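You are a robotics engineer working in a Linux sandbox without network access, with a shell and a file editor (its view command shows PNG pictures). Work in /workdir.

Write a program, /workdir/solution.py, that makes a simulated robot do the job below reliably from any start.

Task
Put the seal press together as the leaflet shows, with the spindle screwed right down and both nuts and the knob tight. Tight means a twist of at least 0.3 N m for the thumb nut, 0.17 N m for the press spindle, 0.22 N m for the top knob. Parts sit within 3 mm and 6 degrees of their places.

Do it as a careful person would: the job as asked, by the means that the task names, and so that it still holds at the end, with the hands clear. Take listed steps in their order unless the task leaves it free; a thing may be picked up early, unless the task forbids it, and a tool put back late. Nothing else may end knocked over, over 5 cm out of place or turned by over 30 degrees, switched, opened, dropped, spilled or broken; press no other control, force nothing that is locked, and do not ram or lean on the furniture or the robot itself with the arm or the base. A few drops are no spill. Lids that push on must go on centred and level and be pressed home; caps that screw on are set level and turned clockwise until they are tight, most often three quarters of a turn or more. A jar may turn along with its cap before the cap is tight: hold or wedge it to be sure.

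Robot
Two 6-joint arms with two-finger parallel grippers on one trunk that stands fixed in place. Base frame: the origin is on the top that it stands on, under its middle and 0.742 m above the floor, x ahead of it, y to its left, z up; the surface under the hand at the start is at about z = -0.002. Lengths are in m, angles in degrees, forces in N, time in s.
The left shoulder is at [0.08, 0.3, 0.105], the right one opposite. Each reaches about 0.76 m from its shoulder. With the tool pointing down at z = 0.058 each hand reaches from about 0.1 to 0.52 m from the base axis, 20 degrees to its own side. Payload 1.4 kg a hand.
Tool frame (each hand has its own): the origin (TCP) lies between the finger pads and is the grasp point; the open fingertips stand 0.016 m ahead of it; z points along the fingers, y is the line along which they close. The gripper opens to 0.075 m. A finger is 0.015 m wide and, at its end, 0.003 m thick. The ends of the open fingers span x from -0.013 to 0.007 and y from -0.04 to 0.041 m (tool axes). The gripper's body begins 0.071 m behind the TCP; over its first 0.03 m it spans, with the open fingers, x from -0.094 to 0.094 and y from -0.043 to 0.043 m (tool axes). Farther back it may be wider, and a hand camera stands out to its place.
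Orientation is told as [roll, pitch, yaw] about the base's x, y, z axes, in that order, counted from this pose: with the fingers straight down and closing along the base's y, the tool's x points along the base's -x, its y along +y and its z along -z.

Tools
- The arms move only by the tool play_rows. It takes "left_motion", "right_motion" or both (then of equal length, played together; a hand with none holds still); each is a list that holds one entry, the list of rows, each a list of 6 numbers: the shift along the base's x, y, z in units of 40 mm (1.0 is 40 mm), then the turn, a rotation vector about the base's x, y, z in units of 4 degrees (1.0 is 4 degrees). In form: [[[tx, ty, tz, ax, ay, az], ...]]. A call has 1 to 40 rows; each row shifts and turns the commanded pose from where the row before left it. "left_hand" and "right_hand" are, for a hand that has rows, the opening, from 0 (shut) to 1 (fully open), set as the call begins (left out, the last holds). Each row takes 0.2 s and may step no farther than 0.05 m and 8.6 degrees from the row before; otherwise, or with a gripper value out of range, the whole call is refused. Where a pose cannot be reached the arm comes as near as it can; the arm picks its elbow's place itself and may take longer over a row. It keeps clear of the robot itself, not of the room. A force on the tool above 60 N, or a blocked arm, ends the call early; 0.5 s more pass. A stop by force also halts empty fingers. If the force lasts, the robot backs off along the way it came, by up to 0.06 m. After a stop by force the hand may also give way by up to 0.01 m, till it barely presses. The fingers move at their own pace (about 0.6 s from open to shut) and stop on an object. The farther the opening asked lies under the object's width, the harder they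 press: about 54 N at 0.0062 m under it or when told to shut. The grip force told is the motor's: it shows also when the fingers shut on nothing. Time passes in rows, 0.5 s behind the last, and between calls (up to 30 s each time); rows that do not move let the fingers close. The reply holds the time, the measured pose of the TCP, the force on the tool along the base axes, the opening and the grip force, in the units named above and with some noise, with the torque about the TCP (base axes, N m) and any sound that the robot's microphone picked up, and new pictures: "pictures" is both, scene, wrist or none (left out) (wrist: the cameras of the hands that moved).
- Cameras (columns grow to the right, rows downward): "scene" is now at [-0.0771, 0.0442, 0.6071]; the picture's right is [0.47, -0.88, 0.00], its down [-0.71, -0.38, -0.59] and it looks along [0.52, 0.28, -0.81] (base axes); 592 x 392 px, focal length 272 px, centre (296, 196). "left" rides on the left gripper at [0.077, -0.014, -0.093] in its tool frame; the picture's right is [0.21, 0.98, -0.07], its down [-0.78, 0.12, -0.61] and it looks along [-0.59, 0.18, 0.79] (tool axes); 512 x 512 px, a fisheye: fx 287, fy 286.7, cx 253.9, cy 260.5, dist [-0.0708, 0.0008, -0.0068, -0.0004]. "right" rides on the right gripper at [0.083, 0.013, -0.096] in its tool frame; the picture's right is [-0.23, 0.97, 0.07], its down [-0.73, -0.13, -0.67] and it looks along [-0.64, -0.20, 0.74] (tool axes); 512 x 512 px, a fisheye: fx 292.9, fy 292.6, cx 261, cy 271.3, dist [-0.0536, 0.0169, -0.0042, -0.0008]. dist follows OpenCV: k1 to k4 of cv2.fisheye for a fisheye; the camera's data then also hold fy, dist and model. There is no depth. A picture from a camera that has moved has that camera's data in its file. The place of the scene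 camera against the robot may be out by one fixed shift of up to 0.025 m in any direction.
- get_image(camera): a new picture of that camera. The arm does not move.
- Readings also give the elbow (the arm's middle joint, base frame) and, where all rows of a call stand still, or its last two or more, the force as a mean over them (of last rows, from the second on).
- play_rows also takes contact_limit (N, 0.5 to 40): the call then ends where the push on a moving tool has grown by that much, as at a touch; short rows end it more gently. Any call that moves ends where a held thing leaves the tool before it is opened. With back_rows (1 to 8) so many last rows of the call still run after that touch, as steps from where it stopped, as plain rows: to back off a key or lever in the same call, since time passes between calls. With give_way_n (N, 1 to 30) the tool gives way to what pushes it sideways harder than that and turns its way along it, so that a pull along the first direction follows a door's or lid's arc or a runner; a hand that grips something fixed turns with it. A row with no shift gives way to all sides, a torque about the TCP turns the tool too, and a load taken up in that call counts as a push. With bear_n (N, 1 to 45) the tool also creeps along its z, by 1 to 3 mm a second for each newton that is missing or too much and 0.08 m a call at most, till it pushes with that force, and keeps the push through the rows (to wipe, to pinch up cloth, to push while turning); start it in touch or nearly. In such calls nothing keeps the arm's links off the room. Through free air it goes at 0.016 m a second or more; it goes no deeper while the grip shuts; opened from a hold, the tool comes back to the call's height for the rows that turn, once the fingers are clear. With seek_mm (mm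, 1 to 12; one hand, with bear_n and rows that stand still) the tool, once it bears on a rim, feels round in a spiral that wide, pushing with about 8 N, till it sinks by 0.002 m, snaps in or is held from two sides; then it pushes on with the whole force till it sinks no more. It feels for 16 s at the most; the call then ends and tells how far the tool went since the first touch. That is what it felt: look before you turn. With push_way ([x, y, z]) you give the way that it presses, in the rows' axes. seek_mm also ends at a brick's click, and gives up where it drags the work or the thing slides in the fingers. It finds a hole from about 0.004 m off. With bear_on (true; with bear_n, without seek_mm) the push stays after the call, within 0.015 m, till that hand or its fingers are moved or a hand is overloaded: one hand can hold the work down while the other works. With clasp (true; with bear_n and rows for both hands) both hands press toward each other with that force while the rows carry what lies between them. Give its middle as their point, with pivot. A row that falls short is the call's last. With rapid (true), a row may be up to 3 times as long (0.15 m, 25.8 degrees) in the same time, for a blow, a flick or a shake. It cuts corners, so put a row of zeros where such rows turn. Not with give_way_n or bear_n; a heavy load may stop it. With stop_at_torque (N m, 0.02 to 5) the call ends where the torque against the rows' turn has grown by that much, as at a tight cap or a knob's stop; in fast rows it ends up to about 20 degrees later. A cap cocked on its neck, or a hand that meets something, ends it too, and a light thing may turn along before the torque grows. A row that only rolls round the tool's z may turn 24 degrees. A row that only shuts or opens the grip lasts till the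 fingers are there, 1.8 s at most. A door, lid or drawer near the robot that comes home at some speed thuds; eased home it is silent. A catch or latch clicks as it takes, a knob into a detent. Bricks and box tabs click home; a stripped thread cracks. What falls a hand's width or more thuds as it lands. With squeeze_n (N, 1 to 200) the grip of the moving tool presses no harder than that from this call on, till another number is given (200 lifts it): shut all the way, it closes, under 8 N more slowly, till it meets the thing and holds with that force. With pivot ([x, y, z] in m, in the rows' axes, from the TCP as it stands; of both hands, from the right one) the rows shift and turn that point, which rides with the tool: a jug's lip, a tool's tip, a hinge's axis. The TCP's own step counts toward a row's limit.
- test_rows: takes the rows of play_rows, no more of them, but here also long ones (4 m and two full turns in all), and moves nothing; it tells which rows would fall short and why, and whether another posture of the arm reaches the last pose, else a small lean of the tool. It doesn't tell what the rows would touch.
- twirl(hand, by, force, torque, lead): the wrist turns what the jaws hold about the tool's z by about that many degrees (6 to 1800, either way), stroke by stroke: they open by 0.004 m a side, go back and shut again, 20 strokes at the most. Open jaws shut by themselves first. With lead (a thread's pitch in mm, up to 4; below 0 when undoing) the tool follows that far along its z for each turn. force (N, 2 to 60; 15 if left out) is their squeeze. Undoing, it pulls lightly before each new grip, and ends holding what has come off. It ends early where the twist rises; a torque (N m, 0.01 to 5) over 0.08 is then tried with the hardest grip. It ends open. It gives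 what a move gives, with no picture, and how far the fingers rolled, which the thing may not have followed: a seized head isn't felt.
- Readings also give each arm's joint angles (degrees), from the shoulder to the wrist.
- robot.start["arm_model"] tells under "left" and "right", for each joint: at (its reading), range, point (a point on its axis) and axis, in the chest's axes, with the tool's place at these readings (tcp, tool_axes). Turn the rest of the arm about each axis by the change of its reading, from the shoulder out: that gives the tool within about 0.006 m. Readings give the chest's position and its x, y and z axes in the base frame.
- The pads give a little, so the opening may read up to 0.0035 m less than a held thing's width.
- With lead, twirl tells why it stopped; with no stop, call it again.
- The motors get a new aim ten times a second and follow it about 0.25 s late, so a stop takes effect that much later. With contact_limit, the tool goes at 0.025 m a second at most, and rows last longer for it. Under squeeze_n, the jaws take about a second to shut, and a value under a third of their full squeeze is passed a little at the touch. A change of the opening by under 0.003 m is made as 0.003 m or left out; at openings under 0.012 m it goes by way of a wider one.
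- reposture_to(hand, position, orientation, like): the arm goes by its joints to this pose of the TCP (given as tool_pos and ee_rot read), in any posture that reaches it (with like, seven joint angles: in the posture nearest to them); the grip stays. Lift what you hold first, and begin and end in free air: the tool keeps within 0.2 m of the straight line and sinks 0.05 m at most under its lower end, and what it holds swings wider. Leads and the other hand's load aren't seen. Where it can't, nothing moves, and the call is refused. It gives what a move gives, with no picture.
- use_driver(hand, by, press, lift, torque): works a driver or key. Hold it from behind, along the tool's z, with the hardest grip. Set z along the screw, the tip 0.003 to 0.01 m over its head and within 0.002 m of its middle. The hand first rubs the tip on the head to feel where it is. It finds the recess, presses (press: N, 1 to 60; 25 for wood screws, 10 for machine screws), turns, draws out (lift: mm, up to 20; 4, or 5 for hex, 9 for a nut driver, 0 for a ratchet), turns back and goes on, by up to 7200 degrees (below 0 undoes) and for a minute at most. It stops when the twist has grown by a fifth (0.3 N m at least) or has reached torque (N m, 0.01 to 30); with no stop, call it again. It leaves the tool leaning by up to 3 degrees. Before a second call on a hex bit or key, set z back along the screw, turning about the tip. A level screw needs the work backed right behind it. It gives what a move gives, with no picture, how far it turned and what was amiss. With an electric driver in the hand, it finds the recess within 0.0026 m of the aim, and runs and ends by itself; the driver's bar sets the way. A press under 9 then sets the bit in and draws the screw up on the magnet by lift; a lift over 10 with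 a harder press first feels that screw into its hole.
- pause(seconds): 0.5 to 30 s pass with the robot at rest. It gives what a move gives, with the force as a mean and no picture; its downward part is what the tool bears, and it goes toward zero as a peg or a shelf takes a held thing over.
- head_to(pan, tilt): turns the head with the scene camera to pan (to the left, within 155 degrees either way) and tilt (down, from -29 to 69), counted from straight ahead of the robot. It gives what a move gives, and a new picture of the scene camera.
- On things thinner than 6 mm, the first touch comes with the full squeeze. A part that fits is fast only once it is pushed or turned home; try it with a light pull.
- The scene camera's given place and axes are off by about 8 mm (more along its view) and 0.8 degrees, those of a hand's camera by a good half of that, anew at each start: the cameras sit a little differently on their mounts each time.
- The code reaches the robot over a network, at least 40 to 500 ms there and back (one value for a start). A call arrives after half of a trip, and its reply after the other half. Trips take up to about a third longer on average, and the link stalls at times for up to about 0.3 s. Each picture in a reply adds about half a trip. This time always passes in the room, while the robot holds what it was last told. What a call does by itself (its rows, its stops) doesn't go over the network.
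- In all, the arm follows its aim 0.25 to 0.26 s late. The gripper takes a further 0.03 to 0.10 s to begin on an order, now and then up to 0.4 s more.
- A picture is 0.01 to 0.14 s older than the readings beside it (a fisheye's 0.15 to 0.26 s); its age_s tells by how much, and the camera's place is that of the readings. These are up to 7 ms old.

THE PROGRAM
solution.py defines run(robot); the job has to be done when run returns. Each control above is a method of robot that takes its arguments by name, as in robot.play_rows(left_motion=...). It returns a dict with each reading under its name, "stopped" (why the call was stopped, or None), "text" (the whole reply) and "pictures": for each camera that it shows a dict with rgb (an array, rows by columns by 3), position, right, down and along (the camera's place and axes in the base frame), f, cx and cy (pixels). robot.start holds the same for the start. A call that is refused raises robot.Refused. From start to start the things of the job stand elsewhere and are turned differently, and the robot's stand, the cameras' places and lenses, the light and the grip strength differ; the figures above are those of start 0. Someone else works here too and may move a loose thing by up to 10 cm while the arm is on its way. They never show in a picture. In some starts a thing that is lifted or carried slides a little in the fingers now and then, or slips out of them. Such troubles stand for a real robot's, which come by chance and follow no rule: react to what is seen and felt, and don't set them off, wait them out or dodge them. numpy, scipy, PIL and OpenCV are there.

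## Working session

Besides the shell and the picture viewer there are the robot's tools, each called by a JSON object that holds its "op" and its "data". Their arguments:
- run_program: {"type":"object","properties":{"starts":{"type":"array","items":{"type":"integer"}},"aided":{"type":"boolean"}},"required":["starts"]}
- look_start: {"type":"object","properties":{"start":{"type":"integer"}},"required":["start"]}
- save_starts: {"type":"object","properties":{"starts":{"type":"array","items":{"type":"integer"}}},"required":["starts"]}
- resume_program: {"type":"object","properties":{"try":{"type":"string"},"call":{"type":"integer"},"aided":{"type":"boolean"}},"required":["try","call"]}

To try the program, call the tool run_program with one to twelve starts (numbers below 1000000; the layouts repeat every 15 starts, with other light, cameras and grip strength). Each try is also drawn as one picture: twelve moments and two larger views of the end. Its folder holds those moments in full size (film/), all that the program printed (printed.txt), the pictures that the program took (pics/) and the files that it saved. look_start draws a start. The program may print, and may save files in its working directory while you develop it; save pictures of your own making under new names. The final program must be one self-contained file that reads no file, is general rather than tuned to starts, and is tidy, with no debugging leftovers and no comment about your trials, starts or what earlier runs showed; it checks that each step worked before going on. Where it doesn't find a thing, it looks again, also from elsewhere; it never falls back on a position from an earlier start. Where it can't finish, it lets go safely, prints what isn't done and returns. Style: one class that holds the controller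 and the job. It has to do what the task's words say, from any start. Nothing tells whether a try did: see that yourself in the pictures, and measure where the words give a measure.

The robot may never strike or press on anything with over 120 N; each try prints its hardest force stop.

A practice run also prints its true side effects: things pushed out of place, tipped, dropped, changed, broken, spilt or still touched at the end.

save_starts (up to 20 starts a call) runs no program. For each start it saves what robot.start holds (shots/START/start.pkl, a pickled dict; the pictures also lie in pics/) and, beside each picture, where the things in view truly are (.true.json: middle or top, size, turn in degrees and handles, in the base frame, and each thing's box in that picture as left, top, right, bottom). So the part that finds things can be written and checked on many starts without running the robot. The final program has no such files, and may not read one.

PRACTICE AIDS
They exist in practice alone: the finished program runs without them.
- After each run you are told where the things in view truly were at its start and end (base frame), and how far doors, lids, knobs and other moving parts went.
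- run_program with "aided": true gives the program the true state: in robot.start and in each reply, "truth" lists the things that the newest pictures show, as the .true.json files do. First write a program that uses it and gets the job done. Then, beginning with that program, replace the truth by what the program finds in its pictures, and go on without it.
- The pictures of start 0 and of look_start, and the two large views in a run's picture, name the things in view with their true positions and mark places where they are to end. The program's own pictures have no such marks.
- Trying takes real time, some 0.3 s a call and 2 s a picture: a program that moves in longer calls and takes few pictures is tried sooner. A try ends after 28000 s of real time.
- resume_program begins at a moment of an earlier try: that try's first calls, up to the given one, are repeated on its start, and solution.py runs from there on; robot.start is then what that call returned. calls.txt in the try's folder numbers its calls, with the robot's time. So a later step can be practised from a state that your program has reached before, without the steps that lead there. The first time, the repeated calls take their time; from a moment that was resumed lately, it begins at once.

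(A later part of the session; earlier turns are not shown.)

```bash
cd /workdir && cat src/70_job.py
```

```text
    # ------------------------------------------------------------ choosing a grasp

    def grasp(self, kind, spins, tilts):
        """Poses of the tool on a part, in the part's axes. They come from its top, from its side or from its foot."""
        end = np.sign(np.cos(tilts)) * (np.abs(np.cos(tilts)) > np.cos(STEEPEST))
        height = PARTS[kind].grip * self.mm + 0.002 * np.abs(np.sin(2 * tilts)) * end - 0.003 * (end < 0)
        return shift(z=height) @ turn(Z, spins) @ turn(Y, -tilts) @ DOWN @ shift(z=-0.005 - 0.003 * np.abs(end))

    def grasps(self, kind, place):
        """The grasps that come from above on a part at that place, with level jaws, and their tilts against its axis."""
        up = place[2, :3]
        spins = heading(up) + np.arange(24) * 15 * DEG if kind in ROUND else (0, np.pi)
        spins, tilts = np.array(list(product(spins, np.arange(-24, 24) * 7.5 * DEG))).T
        grasps = self.grasp(kind, spins, tilts)
        if kind in HEIGHTS and abs(up[1]) > 0.7:
            grasps = shift(z=HEIGHTS[kind] / 2 * self.mm) @ turn(X, -np.sign(up[1]) * np.pi / 2) @ shift(z=0.005 - MIDDLES[kind]) @ grasps
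            tilts = np.full(len(tilts), np.pi / 2)
        good = (grasps[:, :3, 2] @ up < -np.cos(STEEPEST)) & (np.abs(grasps[:, :3, 1] @ up) < (0.2 if kind in ROUND else 0.72))
        return grasps[good], tilts[good]

    def span(self, thing, grasp):
        """How far apart the fingers are in that grasp."""
        return (HEIGHTS[thing.kind] if thing.kind in HEIGHTS and abs(grasp[2, 1]) > 0.7 else PARTS[thing.kind].width) * self.mm

    def rate(self, arm, tools, lifts, width, *spared):
        """A cost for each pose at which to grip or let go, coming from that far off."""
        low, high = self.posture(arm, tools), self.posture(arm, pose(position=lifts) @ tools)
        slack = np.minimum(joint_room(low), joint_room(high))
        cost = np.where(slack > 0, np.abs(low[:, 5]) + np.maximum(4 - slack / DEG, 0) / 2, np.inf)
        good = np.flatnonzero(slack > 0)
        if len(good):
            *obstacles, table = self.obstacles(arm, *spared)
            room = room_between(*self.body(arm, [*low[good], *high[good]], width), obstacles).reshape(2, -1).min(0)
            cost[good] += np.interp(room, (0, 0.003, 0.012), (9, 3, 0), left=np.inf)
            points, radii = self.body(arm, low[good], width)
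            cost[good] += np.where(room_between(points, radii + np.minimum(radii - 0.0025, 0.008), [table]) > 0, 0, np.inf)
        return cost

    def lifts(self, kind, places, grasps):
        """The way by which the hand comes and goes: along the fingers, but straight up from the spindle's block."""
        standing = (places[..., 2, 2:3] > 0.7) & (kind == "spindle")
        return np.where(standing, 0.04 * Z, 0.035 * unit(0.5 * Z - (places @ grasps)[..., :3, 2]))

    def rate_grasps(self, arm, thing, places, grasps):
        width = PARTS[thing.kind].width * self.mm + 0.014
        return self.rate(arm, places @ grasps, self.lifts(thing.kind, places, grasps), width, thing)

    def seats(self, kind, x):
        """The poses, in the base's axes, in which a part may go home."""
        centre, spins = [x * self.mm, 0], np.arange(0, 360, 15 if kind in ROUND else 90 if kind in HOSTS else 180) * DEG
        for host in self.things:
            if host.fitted and host.kind == HOSTS.get(kind):
                place = inverse(self.place(self.base)) @ self.place(host)
                centre, spins = carry(place, Z * 0.04)[:2], spins + wrap(heading(place[:, 0]), np.pi / 2)
        return shift(*centre, PARTS[kind].seat * self.mm) @ turn(Z, spins)

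    def nearest_seat(self, thing, x):
        seats = self.seats(thing.kind, x)
        return seats[norm(gap(self.spot(thing), seats)[:, 3:]).argmin()]

    def rate_seats(self, thing, seats, grasp):
        arm, part, tools = self.worker, PARTS[thing.kind], self.place(self.base) @ seats @ grasp
        cost = self.rate(arm, tools, Z * ((part.gates[0] - part.seat) * self.mm + 0.01), part.width * self.mm + 0.01, thing)
        if thing.kind in CAPS:
            return np.max([np.roll(cost, step) for step in range(9)], 0)
        return cost + 12 * norm((seats @ grasp @ arm.lens)[:, :2, 3])

    def choose_grasp(self, thing, place, x):
        """The best grasp by which the working arm can take a part at that place and also fit it, if there is one."""
        grasps, tilts = self.grasps(thing.kind, place)
        cost = self.rate_grasps(self.worker, thing, place, grasps) + np.where(np.abs(tilts) < 70 * DEG, np.abs(tilts) / (8 * DEG), np.inf)
        seats, best, least = self.seats(thing.kind, x), None, np.inf
        while cost.min(initial=np.inf) < least:
            index = cost.argmin()
            total = cost[index] + self.rate_seats(thing, seats, grasps[index]).min()
            if total < least:
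                best, least = grasps[index], total
            cost[tilts == tilts[index]] = np.inf
        return best

    # ------------------------------------------------------------ taking a part

    def reach_for(self, arm, thing, grasp):
        """Brings the open fingers round a part, by sight."""
        part, lift = PARTS[thing.kind], self.lifts(thing.kind, self.place(thing), grasp)
        self.travel(arm, self.nearest_posture(arm, shift(*lift) @ self.place(thing) @ grasp), part.width * self.mm + 0.014)
        for share in (0.9, 0.6, 0.6):
            self.settle(arm, shift(*share * lift) @ self.place(thing) @ grasp, -unit(lift))
            self.expect(thing, self.place(thing), (2, 2, 1, 0.3, 0.3, 1))
            if self.sight(thing, self.look(arm), 0.55) is False:
                raise RuntimeError(f"the {thing.kind} is not where it was")
            if share < 0.9 and norm(np.cross(unit(lift), (self.tool(arm) - self.place(thing) @ grasp)[:3, 3])) < 0.003:
                break
        self.close_in(arm, self.place(thing) @ grasp)
        if (self.tool(arm) - self.place(thing) @ grasp)[2, 3] > 0.005:
            raise RuntimeError(f"the fingers met something at the {thing.kind}")

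    def seize(self, arm, thing, grasp):
        self.reach_for(arm, thing, grasp)
        self.grip(arm, 0, PARTS[thing.kind].squeeze)
        hold, planned, pivot = inverse(self.tool(arm)) @ self.place(thing), inverse(grasp), carry(grasp, 0.008 * Z)
        rotation = (turn(Y, gap(grasp, inverse(hold))[4] * -1) @ planned)[:3, :3]
        arm.held = thing
        self.expect(thing, self.tool(arm) @ pose(rotation, carry(hold, pivot) * [1, 0, 1] - rotation @ pivot), np.zeros(6))
        self.check_grip(arm)

    def take(self, arm, thing, grasp):
        self.seize(arm, thing, grasp)
        self.move_by(arm, self.lifts(thing.kind, self.place(thing), grasp))
        self.sight_load(arm, self.look(arm))

    def holds(self, arm, thing):
        return abs(arm.width + 0.0012 - self.span(thing, inverse(self.place(thing)) @ self.tool(arm))) < 0.004

    def check_grip(self, arm):
        if not self.holds(arm, arm.held):
            raise RuntimeError(f"the {arm.held.kind} is not in the fingers")

    def sight_load(self, arm, picture):
        """Finds how the part sits in the fingers, also if it has slid."""
        self.check_grip(arm)
        steady, slid = (0.7, 0.7, 0.7, 0.5, 0.5 if arm.held.kind in ROUND else 1.5, 0.5), (4, 1, 4, 1, 5, 1)
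        for spread, strictness in ((steady, 0.8), (slid, 0.8), (steady, 0.55)):
            self.expect(arm.held, self.place(arm.held), spread)
            if self.sight(arm.held, picture, strictness) is not False:
                return
        raise RuntimeError(f"the {arm.held.kind} sits badly in the fingers")

    def let_go(self, arm, fitted, lift=0.04):
        thing, place = arm.held, self.place(arm.held)
        self.grip(arm, arm.width + 0.012)
        arm.held, thing.fitted = None, fitted
        self.expect(thing, place, (1.5, 1.5, 1.5, 1, 1, 1))
        self.move_by(arm, lift * Z)

    # ------------------------------------------------------------ getting a part to where it can be taken

    def rim(self, thing):
        return np.vstack([part.points[::8] for part in SHAPES[thing.kind]]) * self.size

    def room_for(self, arm, thing, places):
        """How far a part at each of these places would be from everything else on the table."""
        return room_between(carry(np.array(places), self.rim(thing)), 0, self.obstacles(arm, thing)[:-1])

    def free_places(self, arm, thing, face):
        """Places near the base where an arm might lay a part down on that face, the handiest first."""
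        spins, *spots = np.array(list(product(np.arange(0, 360, 30) * DEG, *[np.arange(-0.3, 0.31, 0.025)] * 2))).T
        places = self.resting(thing.kind, face, self.middle(self.base) + np.c_[(*spots, 0 * spins)], spins)
        working, own = (norm(places[:, :2, 3] - side.foot[:2]) for side in (self.worker, arm))
        good = (np.hypot(*spots) < 0.32) & (np.abs(working - 0.33) < 0.14) & (own < 0.52) & (places[:, 0, 3] > 0.08)
        room = self.room_for(arm, thing, places[good])
        cost = np.abs(working - 0.33)[good] + 0.3 * norm(places[good, :3, 3] - self.middle(thing)) - 10 * room
        return places[good][np.argsort(np.where(room > 0.012, cost, np.inf))[:min(np.count_nonzero(room > 0.012), 200)]]

    @staticmethod
    def release(places, grasp):
        """Where to let go of a part for it to come to rest at these places: a little askew, if the hand leans too far."""
        tools = places @ grasp
        lean = np.arctan2(tools[..., 2, 0], -tools[..., 2, 2])
        return shift(z=0.003) @ tools @ turn(Y, np.clip(np.clip(lean, -39 * DEG, 39 * DEG) - lean, -14 * DEG, 14 * DEG)) @ inverse(grasp)

    def places_for(self, arm, thing, places, grasp):
        """Those of the places at which that grasp can let go from above, the best first."""
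        places = places @ turn(Z, -heading(grasp[:, 2]) * (thing.kind in ROUND))
        places = places[(self.release(places, grasp) @ grasp)[:, 2, 2] < -np.cos(STEEPEST)]
        cost = self.rate_grasps(arm, thing, self.release(places, grasp), grasp) + np.arange(len(places)) / 50
        return places[np.argsort(cost)[:np.isfinite(cost).sum()]]

    def put_down(self, arm, place):
        thing = arm.held
        spot = inverse(self.place(self.base)) @ self.release(place, self.hold(arm))
        self.travel(arm, self.nearest_posture(arm, self.hand_for(arm, shift(z=0.025) @ spot)))
        self.hover(arm, shift(z=0.006) @ spot, 0.005, 0)
        self.sink(arm, spot[2, 3] - 0.011)
        self.let_go(arm, False)
        self.expect(thing, place, (4, 4, 1, 1, 1, 4))

    def staging(self, thing, x):
        """An arm, a grasp and a place on the table that bring a part nearer to being taken for fitting, if there are any."""
        def fits(goal):
            return self.choose_grasp(thing, goal, x) is not None

        def stands_up(goal):
            holds, leans = self.grasps(thing.kind, goal)
            return self.rate_grasps(self.worker, thing, goal, holds[np.abs(leans) < 55 * DEG]).min() < 2
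        place = self.place(thing)
        grasps, tilts = self.grasps(thing.kind, place)
        quarters = 1 - round(place[2, 2])
        aims = [(0, fits), (90, stands_up), (90, lambda goal: True)][:1 + quarters]
        if thing.kind == "spindle":
            aims = [(90, fits)]
        elif quarters and thing.kind not in ROUND:
            aims = [(FACES[thing.kind][min(quarters, len(FACES[thing.kind]) - 1)], lambda goal: self.turning(thing, goal))]
        for (face, serves), arm in product(aims, (self.worker, self.other(self.worker))):
            cost = self.rate_grasps(arm, thing, place, grasps) + np.arccos(-0.999 * (place @ grasps)[:, 2, 2]) / (15 * DEG)
            cost[np.abs(np.abs(tilts) - face * DEG) > 55 * DEG] = np.inf
            places = self.free_places(arm, thing, face)
            for index in np.argsort(cost)[:min(np.isfinite(cost).sum(), 8)]:
                for goal in filter(serves, self.places_for(arm, thing, places, grasps[index])[:30 if face else 6]):
                    return arm, grasps[index], goal
        return None

    def turning(self, thing, place):
        """How the working arm can get a long part from its side or its back onto its foot, if there is room for it: poses
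        of the tool for a light grip, in which the part swivels, and then for a firm one."""
        arm, kind, options = self.worker, thing.kind, []
        if kind in ROUND or place[2, 2] > 0.5 or is_leaning(kind, place):
            return None
        if place[2, 2] > -0.5:  # tilted over its lower edge
            edge = shift(y=-np.sign(place[2, 1]) * PARTS[kind].width / 2 * self.mm)
            places = place @ edge @ turn(X, -np.sign(place[2, 1]) * np.linspace(0, np.arccos(place[2, 2]) - 37 * DEG, 6)) @ inverse(edge)
            options = [(places[:1] @ grasp, places @ grasp, places) for grasp in self.grasps(kind, place)[0]]
        else:  # raised by one end, swung through and laid down end over end
            middle, arc = carry(place, Z * MIDDLES[kind] * self.size), np.linspace(0, np.pi / 2, 7)
            rest = self.mean[self.table_slot][0] + MIDDLES[kind] * self.size + 0.003 - middle[2]
            along, up = np.r_[60, 60, 78 - 138 * np.sin(arc)] * self.mm, np.r_[0, rest + 160 * self.mm * np.cos([0, *arc])]
            for end, spin, lean in product((0, np.pi), (0, np.pi), np.arange(-22, 78, 11)):
                frame = shift(*middle) @ turn(Z, heading(place[:, 0]) + end)
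                leans = np.clip(np.r_[lean, lean, [lean - 55] * 7], -30 - 250 * up, 30 + 250 * up) * DEG
                tools = frame @ shift(along, 0, up) @ turn(Y, leans) @ turn(Z, spin) @ DOWN @ shift(z=-0.006)
                places = frame @ shift(along, 0, up)[2:] @ turn(Y, np.minimum(np.pi / 2 - arc, 55 * DEG)) @ shift(0.06, 0, -MIDDLES[kind])
                options.append((tools[:2], tools[2:], places))
        light, firm, places = map(np.array, zip(*options))
        tools = np.concatenate([light, firm], 1)
        cost = self.rate(arm, np.vstack(tools), 0.005 * Z, self.span(thing, inverse(place) @ tools[0, 0]) + 0.004, thing)
        cost = cost.reshape(len(tools), -1).max(1) + self.rate_grasps(arm, thing, place, inverse(place) @ tools[:, 0]) + 3 * tools[:, 0, 2, 2]
        for index in np.argsort(cost)[:np.isfinite(cost).sum()]:
            if self.room_for(arm, thing, places[index]).min() > 0:
                return light[index], firm[index]
        return None

    def turn_over(self, thing, legs):
        arm = self.worker
        self.reach_for(arm, thing, inverse(self.place(thing)) @ legs[0][0])
        aside = shift(*(self.tool(arm) - legs[0][0])[:2, 3])
        for squeeze, tools in zip((14, 40), legs):
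            self.grip(arm, 0, squeeze)
            self.glide(arm, spread_rows([arm.aim, *(self.nearest_posture(arm, tool) for tool in aside @ tools)], 0.3), rows=3)
        self.grip(arm, arm.width + 0.008)
        self.move_by(arm, -0.035 * self.tool(arm)[:3, 2])
        self.lose(thing, self.place(thing))
< truncated lines 243-398 >
...centre)
        self.follow(arm, self.posture(arm, moves @ self.tool(arm, arm.aim)))

    def pass_gate(self, arm, seat, gate):
        """Gets the held part past a rim at that height, by light taps round where the cameras show it.
        Gives the seat as it was felt."""
        for attempt, offset in enumerate(SEARCH):
            self.hover(arm, shift(*offset, gate + 0.004 - seat[2, 3]) @ seat, 0.7 * MM, (2, 1, 0, 0)[attempt % 4])
            self.sink(arm, gate - 0.005)
            if self.spot(arm.held)[2, 3] > gate - 0.003:
                self.stir(arm, 8 * DEG if arm.held.kind == "fly arm" else DEG)
                self.sink(arm, gate - 0.005)
            if self.spot(arm.held)[2, 3] < gate - 0.003:
                return shift(*offset) @ seat
            self.lower(arm, gate + 0.004)
            arm.aim = arm.joints
        raise RuntimeError(f"the {arm.held.kind} does not go on")

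    def push_home(self, arm, seat):
        """Lowers the held part as far as it goes. Where it binds, it is stirred and centred anew in turn."""
        for attempt in range(7):
            if self.sink(arm, seat[2, 3] + 0.003, 0.005):
                self.sink(arm, seat[2, 3] - 0.005)
            height = (self.spot(arm.held) - seat)[2, 3]
            if height < 0.002 + attempt * 0.4 * MM:
                return
            if attempt % 2:
                self.hover(arm, shift(z=height + 0.002) @ seat, 0.7 * MM, 1)
            else:
                self.stir(arm, DEG)

    def bring(self, thing, x, grasp):
        """Carries the held part over its seat, and gives that seat."""
        arm, part, seats = self.worker, PARTS[thing.kind], self.seats(thing.kind, x)
        seat = seats[np.minimum(self.rate_seats(thing, seats, self.hold(arm)), self.rate_seats(thing, seats, grasp) + 10).argmin()]
        above = shift(z=(part.gates[0] - part.seat) * self.mm + 0.012) @ seat
        self.travel(arm, self.nearest_posture(arm, self.hand_for(arm, above)))
        self.inspect(arm)
        return seat

    def set_on(self, thing, seat):
        """Threads the held part on from where it is, and lets go of it."""
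        arm = self.worker
        gates = [gate * self.mm for gate in PARTS[thing.kind].gates if gate * self.mm < self.spot(thing)[2, 3] + 0.003]
        if thing.kind in CAPS:
            self.start_thread(arm, seat, PARTS[thing.kind].gates[0] * self.mm)
        else:
            for gate in gates:
                seat = self.pass_gate(arm, seat, gate)
            self.push_home(arm, shift(z=SPINDLE_THREAD * self.mm * (thing.kind == "spindle")) @ seat)
        self.let_go(arm, True, 0.03)

    def set_right(self, thing, x):
        """Takes hold again of a part that has stuck on its way home."""
        grasp = self.choose_grasp(thing, self.place(thing), x)
        if grasp is None:
            raise RuntimeError(f"the {thing.kind} does not sit home")
        self.seize(self.worker, thing, grasp)
        self.inspect(self.worker)
        self.set_on(thing, self.nearest_seat(thing, x))

    # ------------------------------------------------------------ screwing

    def arc(self, arm, thing, tool, angles):
        """Postures that turn a pose of the tool about a part's axis, and follow its thread."""
        centre = shift(*self.place(thing)[:3, 3])
        lead = shift(z=angles * PARTS[thing.kind].pitch * MM / (2 * np.pi))
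        return self.posture(arm, lead @ centre @ turn(Z, angles) @ inverse(centre) @ tool)

    def sweep(self, arm, thing, tool, margin=1):
        """The angles, falling, through which that pose of the tool can be turned about a part, with so many mm and degrees to spare."""
        angles = np.arange(48, -49, -1) * 5 * DEG
        postures = self.arc(arm, thing, tool, angles)
        room = room_between(*self.body(arm, postures, PARTS[thing.kind].width * self.mm + 0.012), self.obstacles(arm, thing))
        bad = (joint_room(postures) < margin * DEG) | (room < margin * MM) | (norm(np.gradient(postures, axis=0)) > 15 * DEG)
        run = np.cumsum(bad)
        return angles[(run == run[48]) & ~bad & ~bad[48]]

    def stroke(self, arm, thing, tool, angles, stride=1.7, **options):
        return self.follow(arm, spread_rows([arm.aim, *self.arc(arm, thing, tool, angles)], stride), rapid=True, **options)

    def is_fast(self, arm):
        """Pulls lightly on the held part, which comes up if it is loose."""
        rest = self.spot(arm.held)[2, 3]
        for lift in np.arange(1, 11, 1.5) * MM:
            if self.lower(arm, rest + lift) < -0.005 or self.push(arm) < -12:
                self.lower(arm, rest)
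                return True
        return False

    def start_thread(self, arm, seat, gate):
        """Sets the held part on its thread and turns it till a light pull shows that it has caught."""
        thing = arm.held
        for offset in SEARCH[:5]:
            self.hover(arm, shift(*offset, gate + 0.004 - seat[2, 3]) @ seat, 0.7 * MM, 2)
            self.sink(arm, seat[2, 3])
            tool = self.tool(arm, arm.aim)
            angles = max(self.sweep(arm, thing, tool), self.sweep(arm, thing, tool, -2)[:-3], key=lambda angles: np.sum(angles < 0))
            angles = np.r_[0, angles[angles < 0]]
            self.stroke(arm, thing, tool, angles, 1, stop_at_torque=0.25)
            if self.is_fast(arm):
                return
            self.stroke(arm, thing, shift(z=0.012) @ tool, angles[::-1])
            arm.aim = arm.joints
        thing.upended = thing.fallen  # it looks much the same upside down
        raise RuntimeError(f"the {thing.kind} does not catch its thread")

    def screw_down(self, thing, x):
        """Turns a part that sits on its thread, stroke by stroke, till it is tight."""
        arm, part, seat = self.worker, PARTS[thing.kind], self.place(self.base) @ self.seats(thing.kind, x)[0]
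        self.expect(thing, shift(z=0.014) @ seat, np.zeros(6))
        upright = shift(*seat[:3, 3]) @ turn(Z, heading(seat[:3, 3] - arm.foot))
        spins, tilts = np.array(list(product((0, -70, 70), (0, 6, 12, 18, 24, 30)))).T * DEG
        options = [(tool, self.sweep(arm, thing, tool), tilt) for tool, tilt in zip(upright @ self.grasp(thing.kind, spins, tilts), tilts)]
        tool, angles, _ = max(options, key=lambda option: len(option[1]) - option[2] / (2 * DEG))
        if len(angles) < 4:
            raise RuntimeError(f"there is no room to turn the {thing.kind}")
        opening, now, drags, tight = part.width * self.mm + 0.012, 0, [0.05], False
        self.travel(arm, self.nearest_posture(arm, tool @ shift(z=-0.04)), opening)
        self.settle(arm, tool @ shift(z=-0.025), tool[:3, 2])
        self.close_in(arm, tool)
        for _ in range(int(9 * 2 * np.pi / np.ptp(angles))):
            self.stroke(arm, thing, tool, angles[angles >= now][::-1])
            arm.aim = arm.joints
            self.grip(arm, 0, 25)
            if not self.holds(arm, thing):
                self.lose(thing, seat @ shift(y=0.03))
                raise RuntimeError(f"the {thing.kind} is not on its thread")
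            start = heading(self.tool(arm)[:, 1])
            free = self.stroke(arm, thing, shift(z=-MM) @ tool, angles, stop_at_torque=0.2)
            drags += [self.twist(arm)] * free
            self.grip(arm, opening)
            now = angles[0] - max(wrap(start - heading(self.tool(arm)[:, 1]) - 3) + 3, 0)
            if not free:
                now, tight = self.tighten(thing, tool, now, angles, np.median(drags) + part.twist)
            if tight:
                return self.move_by(arm, -0.035 * self.tool(arm)[:3, 2])
        raise RuntimeError(f"the {thing.kind} does not get tight")

    def twist(self, arm):
        return self.reply[arm.hand + "_ft_torque"][2]

    def tighten(self, thing, tool, now, angles, needed):
        """Turns on in small steps with the hardest grip, till the twist is well over what is needed or the pads slip.
        Tells the angle reached and whether the part is tight."""
        arm, start, twists = self.worker, min(angles[0], angles.mean() + 25 * DEG), []
        self.stroke(arm, thing, tool, np.linspace(now, start, 12))
        arm.aim = arm.joints
        self.grip(arm, 0)
        for now in angles[angles < start][:14]:
            self.follow(arm, self.arc(arm, thing, tool, np.array([now])))
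            twists.append(self.twist(arm) - needed)
            if np.count_nonzero(np.array(twists) > 0.25) > 1 or twists[-1] > 0.4:
                break
        self.grip(arm, arm.width + 0.013)
        return now, max(twists) > 0.08

    def find_square(self):
        """Learns how the square of the spindle has come to stand."""
        spindle, vote = self.kit[KIT.index("spindle")], 0
        for roll in (-60, -20, 20, 60):
            picture = self.view(self.worker, self.middle(spindle), 0.05, roll * DEG, 15 * DEG)
            self.sight_all(picture)
            vote += square_vote(picture, rescaled(inverse(self.camera(picture)) @ self.place(spindle), 1 / self.size))
        self.expect(spindle, self.place(spindle) @ turn(Z, np.angle(vote) / 4), (0.3, 0.3, 0.5, 0.2, 0.2, 0))

    # ------------------------------------------------------------ the job

    def lose(self, thing, place):
        """A part may have fallen from that place: it is to be looked for down there."""
        thing.fitted, thing.found, thing.upended, thing.fallen = False, False, False, True
        middle = carry(place, [Z * MIDDLES[thing.kind]])
        self.expect(thing, self.resting(thing.kind, FACES[thing.kind][0], middle, heading(place[:, 0]))[0], np.zeros(6))

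    def suppose(self, thing, seat, height):
        self.expect(thing, self.place(self.base) @ shift(z=height) @ seat, (1, 1, 2, 1, 1, 1.5))

    def sight_on_seat(self, thing, seat, picture):
        """Looks for a part's outline and paint at every height over its seat, and tells whether it is there."""
        part, paint, likeness = PARTS[thing.kind], SHAPES[thing.kind][0].paint, {}
        maps, probes = paint_maps(picture, self.unexplained(picture)[1], 120), {paint: top_points(SHAPES[thing.kind], 0.2, 48)[paint]}
        for height in np.arange(0, part.gates[0] - part.seat + 3, 4) * self.mm:
            self.suppose(thing, seat, height)
            fit = self.trace(thing, picture)
            if fit and fit.score > 0.55 and paint_shares(picture, maps, probes, fit.frame[None]) > 0.2:
                likeness[height] = fit.score + 0.05 * (height == 0)
        self.suppose(thing, seat, max(likeness, key=likeness.get, default=0))
        return bool(likeness and self.sight(thing, picture))

    def height_on_seat(self, thing, x):
        """How far above its seat the cameras show a part to sit, or None if it isn't on there."""
        if thing.rest is None:
            self.lose(thing, self.place(self.base) @ self.seats(thing.kind, x)[0])
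        seat, heights = self.nearest_seat(thing, x), []
        *aside, height = (self.spot(thing) - seat)[:3, 3]
        if norm(aside) > 0.02:
            return None
        thing.fitted = thing.found = True
        for roll in (0, 60, -60):
            self.suppose(thing, seat, max(height, 0, *heights))
            picture = self.view(self.worker, self.middle(thing), 0.05, roll * DEG, 15 * DEG)
            self.sight(self.base, picture)
            if self.sight_on_seat(thing, seat, picture):
                heights.append((self.spot(thing) - seat)[2, 3])
                if heights[-1] < HOME_WITHIN:
                    return heights[-1]
        if not heights:
            return self.lose(thing, self.place(self.base) @ seat @ shift(y=0.03))
        self.suppose(thing, seat, np.median(heights))
        return np.median(heights)

    def recover(self):
        """Frees the hands after any trouble: lays down what they hold, and lifts them."""
        for arm in self.arms:
            thing, arm.aim = arm.held, arm.joints
            if thing and arm.width > 0.008:
                with suppress(RuntimeError):
                    spot, grasp = self.spot(thing), self.hold(arm)
                    self.close_in(arm, shift(z=max(0.12 * self.size * (norm(spot[:2, 3]) < 0.08) - spot[2, 3], 0.02)) @ self.tool(arm))
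                    for face in FACES[thing.kind]:
                        for place in self.places_for(arm, thing, self.free_places(arm, thing, face), grasp)[:1] if arm.held else ():
                            self.put_down(arm, place)
            if arm.held:
                place, arm.held = self.place(thing), None
                self.lose(thing, place)
            if thing and not thing.found or self.clearance(arm, [arm.joints], self.obstacles(arm))[0] < 0.015:
                with suppress(RuntimeError):
                    self.grip(arm, arm.width + 0.012)
                    self.close_in(arm, shift(z=0.04) @ self.tool(arm))

    def step(self, kind, x):
        """Fits the nearest loose part of that kind."""
        self.fit(min((thing for thing in self.kit if thing.kind == kind and not thing.fitted),
                     key=lambda thing: 1 if thing.rest is None else norm(self.middle(thing) - self.middle(self.base))), x)

    def fit(self, thing, x):
        """Gets a part home. Each round begins with a look at its seat, and does what is still missing."""
        threaded = loose = PARTS[thing.kind].pitch > 0
        for _ in range(14):
            try:
                height = self.height_on_seat(thing, x)
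                if height is None:
                    grasp, loose = self.make_ready(thing, x), threaded
                    if thing.kind == "fly arm":
                        self.find_square()
                    elif thing.kind == "knob" and len(thing.trail) > 1:  # the fly arm lies loose while the hand works near it
                        self.fit(self.kit[KIT.index("fly arm")], 0)
                    self.take(self.worker, thing, grasp)
                    self.set_on(thing, self.bring(thing, x, grasp))
                elif height < HOME_WITHIN and not loose:
                    return
                elif threaded:
                    self.screw_down(thing, x)
                    loose = False
                else:
                    self.set_right(thing, x)
            except (RuntimeError, ValueError) as trouble:
                print(f"Trouble: {trouble}.")
                self.recover()
        raise RuntimeError(f"the {thing.kind} could not be fitted")

    def work(self):
        try:
            if self.worker is None:
                self.survey()
            for step in STEPS[len(self.done):]:
                self.step(*step)
                self.done.append(step)
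            print("The seal press is put together.")
        except (RuntimeError, ValueError) as trouble:
            print(f"Stopped: {trouble}. Not fitted:", ", ".join(kind for kind, _ in STEPS[len(self.done):]))
        for arm in self.arms:
            with suppress(RuntimeError):
                self.park(arm)


def run(robot):
    SealPress(robot).work()
```

```bash
cd /workdir && sed -n 240,402p src/70_job.py
```

```text
        self.grip(arm, arm.width + 0.008)
        self.move_by(arm, -0.035 * self.tool(arm)[:3, 2])
        self.lose(thing, self.place(thing))

    def slides(self, arm, thing, moves):
        """Those of the moves (a shift and a swing) for which there is room on the table, each with its number and its
        course. Those come first that leave the part easiest to take, and not where it has lain before."""
        place, centre, shares, options = self.place(thing), shift(*self.middle(thing)), np.linspace(0, 1, 6), []
        grasps = self.grasps(thing.kind, place)[0]
        grasps = grasps[::5] if len(grasps) > 100 else grasps
        for index, (way, swing) in enumerate(moves):
            course = pose(position=np.outer(shares, way)) @ centre @ turn(Z, shares * swing) @ inverse(centre)
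            places = course @ place
            room = self.room_for(arm, thing, places)
            if room.min() > min(room[0], 0.003) - 0.003:
                ease = min(self.rate_grasps(arm, thing, places[-1], grasps).min(), 10)
                reaches = norm((places[-1] @ grasps @ inverse(HAND))[:, :2, 3] - arm.foot[:2])
                strain = 60 * max(reaches.min() - 0.38, 0.3 - reaches.mean(), 0)
                tried = sum(norm(spot - self.middle(thing) - way) < 0.025 for spot in thing.trail)
                options.append((ease + strain + 2 * tried + 20 * norm(way) + 0.9 * abs(swing), index, course))
        return [option[1:] for option in sorted(options)]

    def compass(self):
        return (self.place(self.base) @ turn(Z, np.arange(12) * 30 * DEG))[:, :3, 0]

    def drag(self, thing):
        """Draws a long part by one of its ends to a better place, and tells whether that could be done."""
        arm, place = self.arm_for(self.middle(thing)), self.place(thing)
        tools = np.vstack([place @ shift(end * self.mm) @ self.grasps(thing.kind, place)[0] for end in ENDS[thing.kind]])
        tools, opening = shift(z=0.003) @ tools, PARTS[thing.kind].width * self.mm + 0.02
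        moves = [(length * way, swing) for way, length, swing in product(self.compass(), (0.04, 0.1), (0, -0.6, 0.6))]
        for index, course in self.slides(arm, thing, [(0 * X, 0), *moves]):
            if index == 0:
                break
            cost = sum(self.rate(arm, motion @ tools, 0.04 * Z, opening, thing) for motion in course[[0, 3, 5]])
            if np.isfinite(cost).any():
                first, *onward = course @ tools[(cost + 8 * tools[:, 2, 2]).argmin()]
                self.travel(arm, self.posture(arm, shift(z=0.04) @ first), opening)
                self.close_in(arm, first)
                self.grip(arm, 0, 30)
                for tool in onward:
                    self.close_in(arm, tool)
                self.grip(arm, opening)
                self.move_by(arm, 0.04 * Z)
                self.expect(thing, course[-1] @ place, (6, 6, 1, 1, 1, 6))
                return True
        return False

    def shoves(self, arm, thing):
        """Points at which to push a part and how far, the best first."""
        place = self.place(thing)
        level = turn(Z, heading(place[:, 0]))[:3]
        if thing.kind in ROUND:
            pushes = [(0, length * way) for way, length in product(self.compass(), (0.04, 0.1))]
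        else:
            pushes = [(end, length * level[:, axis]) for end, axis in ((-1, 1), (1, 1), (0, 1), (0, 0))
                      for length in (-0.06, -0.04, 0.04, 0.06)]
        for index, _ in self.slides(arm, thing, [(push / (1 + abs(end)), end * push @ level[:, 1] / 0.09) for end, push in pushes]):
            end, push = pushes[index]
            point = self.middle(thing) + 0.045 * end * place[:3, 0]
            yield point + ((carry(place, self.rim(thing)) - point) @ unit(push)).min() * unit(push), push

    def shove(self, thing):
        """Pushes a part over the table, with the fingers as a fork, to where it is easier to take."""
        veers, tilts, rolls, backs, heights = np.array(list(product(
            np.array([-120, -60, -25, 0, 25, 60, 120]) * DEG, np.array([8, 22, 35, 45, 55]) * DEG, np.arange(4) * np.pi / 2,
            (0.012, 0.02, 0.03, 0.045), (0.009, 0.02)[:1 + (self.middle(thing)[2] > 0.019)]))).T
        for arm in sorted(self.arms, key=lambda arm: arm is not self.arm_for(self.middle(thing))):
            for point, push in self.shoves(arm, thing):
                tips, leans = point - backs[:, None] * unit(push), heading(point - arm.foot) + veers
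                tools = (shift(*tips[:, :2].T, self.mean[self.table_slot][0] + heights) @ turn(Z, leans) @ turn(Y, -tilts)
                         @ turn(Z, heading(push) + rolls - leans) @ DOWN @ shift(z=-0.014))
                pushes = push + backs[:, None] * unit(push)
                cost = self.rate(arm, tools, 0.045 * Z, FORK) + 3 * tilts + 2 * np.abs(np.sin(rolls)) + 100 * heights + 30 * backs
                for share in (0.35, 0.7, 1):
                    if (good := np.isfinite(cost)).any():
                        cost[good] += self.rate(arm, (shift(*share * pushes.T) @ tools)[good], 0.045 * Z * (share == 1), FORK, thing)
                if np.isfinite(cost).any():
                    tool, push = tools[cost.argmin()], pushes[cost.argmin()]
                    self.travel(arm, self.posture(arm, shift(z=0.045) @ tool), FORK)
                    self.close_in(arm, tool)
                    self.close_in(arm, shift(*push) @ tool)
                    return self.move_by(arm, 0.045 * Z)
        raise RuntimeError(f"the {thing.kind} is out of reach")

    def make_ready(self, thing, x):
        """Gets a part to lie so that the working hand can take it and fit it, and gives the grasp for that."""
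        for _ in range(8):
            self.locate(thing)
            thing.trail.append(self.middle(thing))
            grasp = self.choose_grasp(thing, self.place(thing), x)
            if grasp is not None:
                return grasp
            if legs := self.turning(thing, self.place(thing)):
                self.turn_over(thing, legs)
            elif move := self.staging(thing, x):
                arm, grasp, goal = move
                self.train(arm)
                self.sight_all(self.view(arm, self.middle(thing), 0.09))
                self.take(arm, thing, grasp)
                self.put_down(arm, goal)
                thing.upended = False
            elif thing.kind in ROUND or not self.drag(thing):
                self.shove(thing)
        raise RuntimeError(f"the {thing.kind} can't be taken")

    # ------------------------------------------------------------ fitting a part

    def hold(self, arm):
        """The pose of the tool in the axes of what it holds."""
        return inverse(self.place(arm.held)) @ self.tool(arm)

    def hand_for(self, arm, spot):
        """The pose of the tool that puts what it holds at a pose given in the base's axes."""
        return self.place(self.base) @ spot @ self.hold(arm)

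    def spot(self, thing):
        return inverse(self.place(self.base)) @ self.place(thing)

    def inspect(self, arm):
        picture = self.look(arm)
        self.sight_load(arm, picture)
        self.sight_all(picture, 0.22)

    def hover(self, arm, spot, tolerance, looks):
        """Brings the held part to a pose given in the base's axes."""
        for attempt in range(looks + 2):
            self.settle(arm, self.hand_for(arm, spot))
            if attempt < looks:
                self.inspect(arm)
            miss = gap(spot, self.spot(arm.held))
            if norm(miss[:2]) + (0 if arm.held.kind in ROUND else 0.03 * abs(miss[5])) < tolerance * (1 + attempt / 4):
                break
        arm.friction = self.reply[arm.hand + "_force"][2]

    def push(self, arm):
        """How hard the hand presses down, beyond what it read in free air."""
        return self.reply[arm.hand + "_force"][2] - arm.friction

    def lower(self, arm, height, stride=0.08):
        """Aims the held part straight at a height over the base's foot, and tells how far it stays above that."""
        aim = self.tool(arm, arm.aim)
        lead = aim[2, 3] - self.tool(arm)[2, 3]
        self.follow(arm, self.line(arm, shift(z=height - self.spot(arm.held)[2, 3] - lead) @ aim, stride))
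        self.check_grip(arm)
        return self.spot(arm.held)[2, 3] - height

    def sink(self, arm, goal, step=0.002):
        """Lowers the held part step by step to a height, and tells whether nothing held it up."""
        start = self.spot(arm.held)[2, 3]
        heights = np.linspace(start, goal, max(int((start - goal) / step), 0) + 2)[1:]
        return all(self.lower(arm, height, 25 * step) < 0.003 and self.push(arm) < 6 for height in heights)

    def stir(self, arm, twist):
        """Moves the held part round in a small circle and to and fro about its axis."""
        phase = np.linspace(0, 2 * np.pi, 10)[1:]
        size = np.r_[np.ones(8), 0] * 0.8 * MM
        centre = shift(*self.middle(arm.held))
        moves = shift(size * np.cos(phase), size * np.sin(phase)) @ centre @ turn(Z, twist * np.sin(phase)) @ inverse(centre)
        self.follow(arm, self.posture(arm, moves @ self.tool(arm, arm.aim)))

    def pass_gate(self, arm, seat, gate):
        """Gets the held part past a rim at that height, by light taps round where the cameras show it.
```

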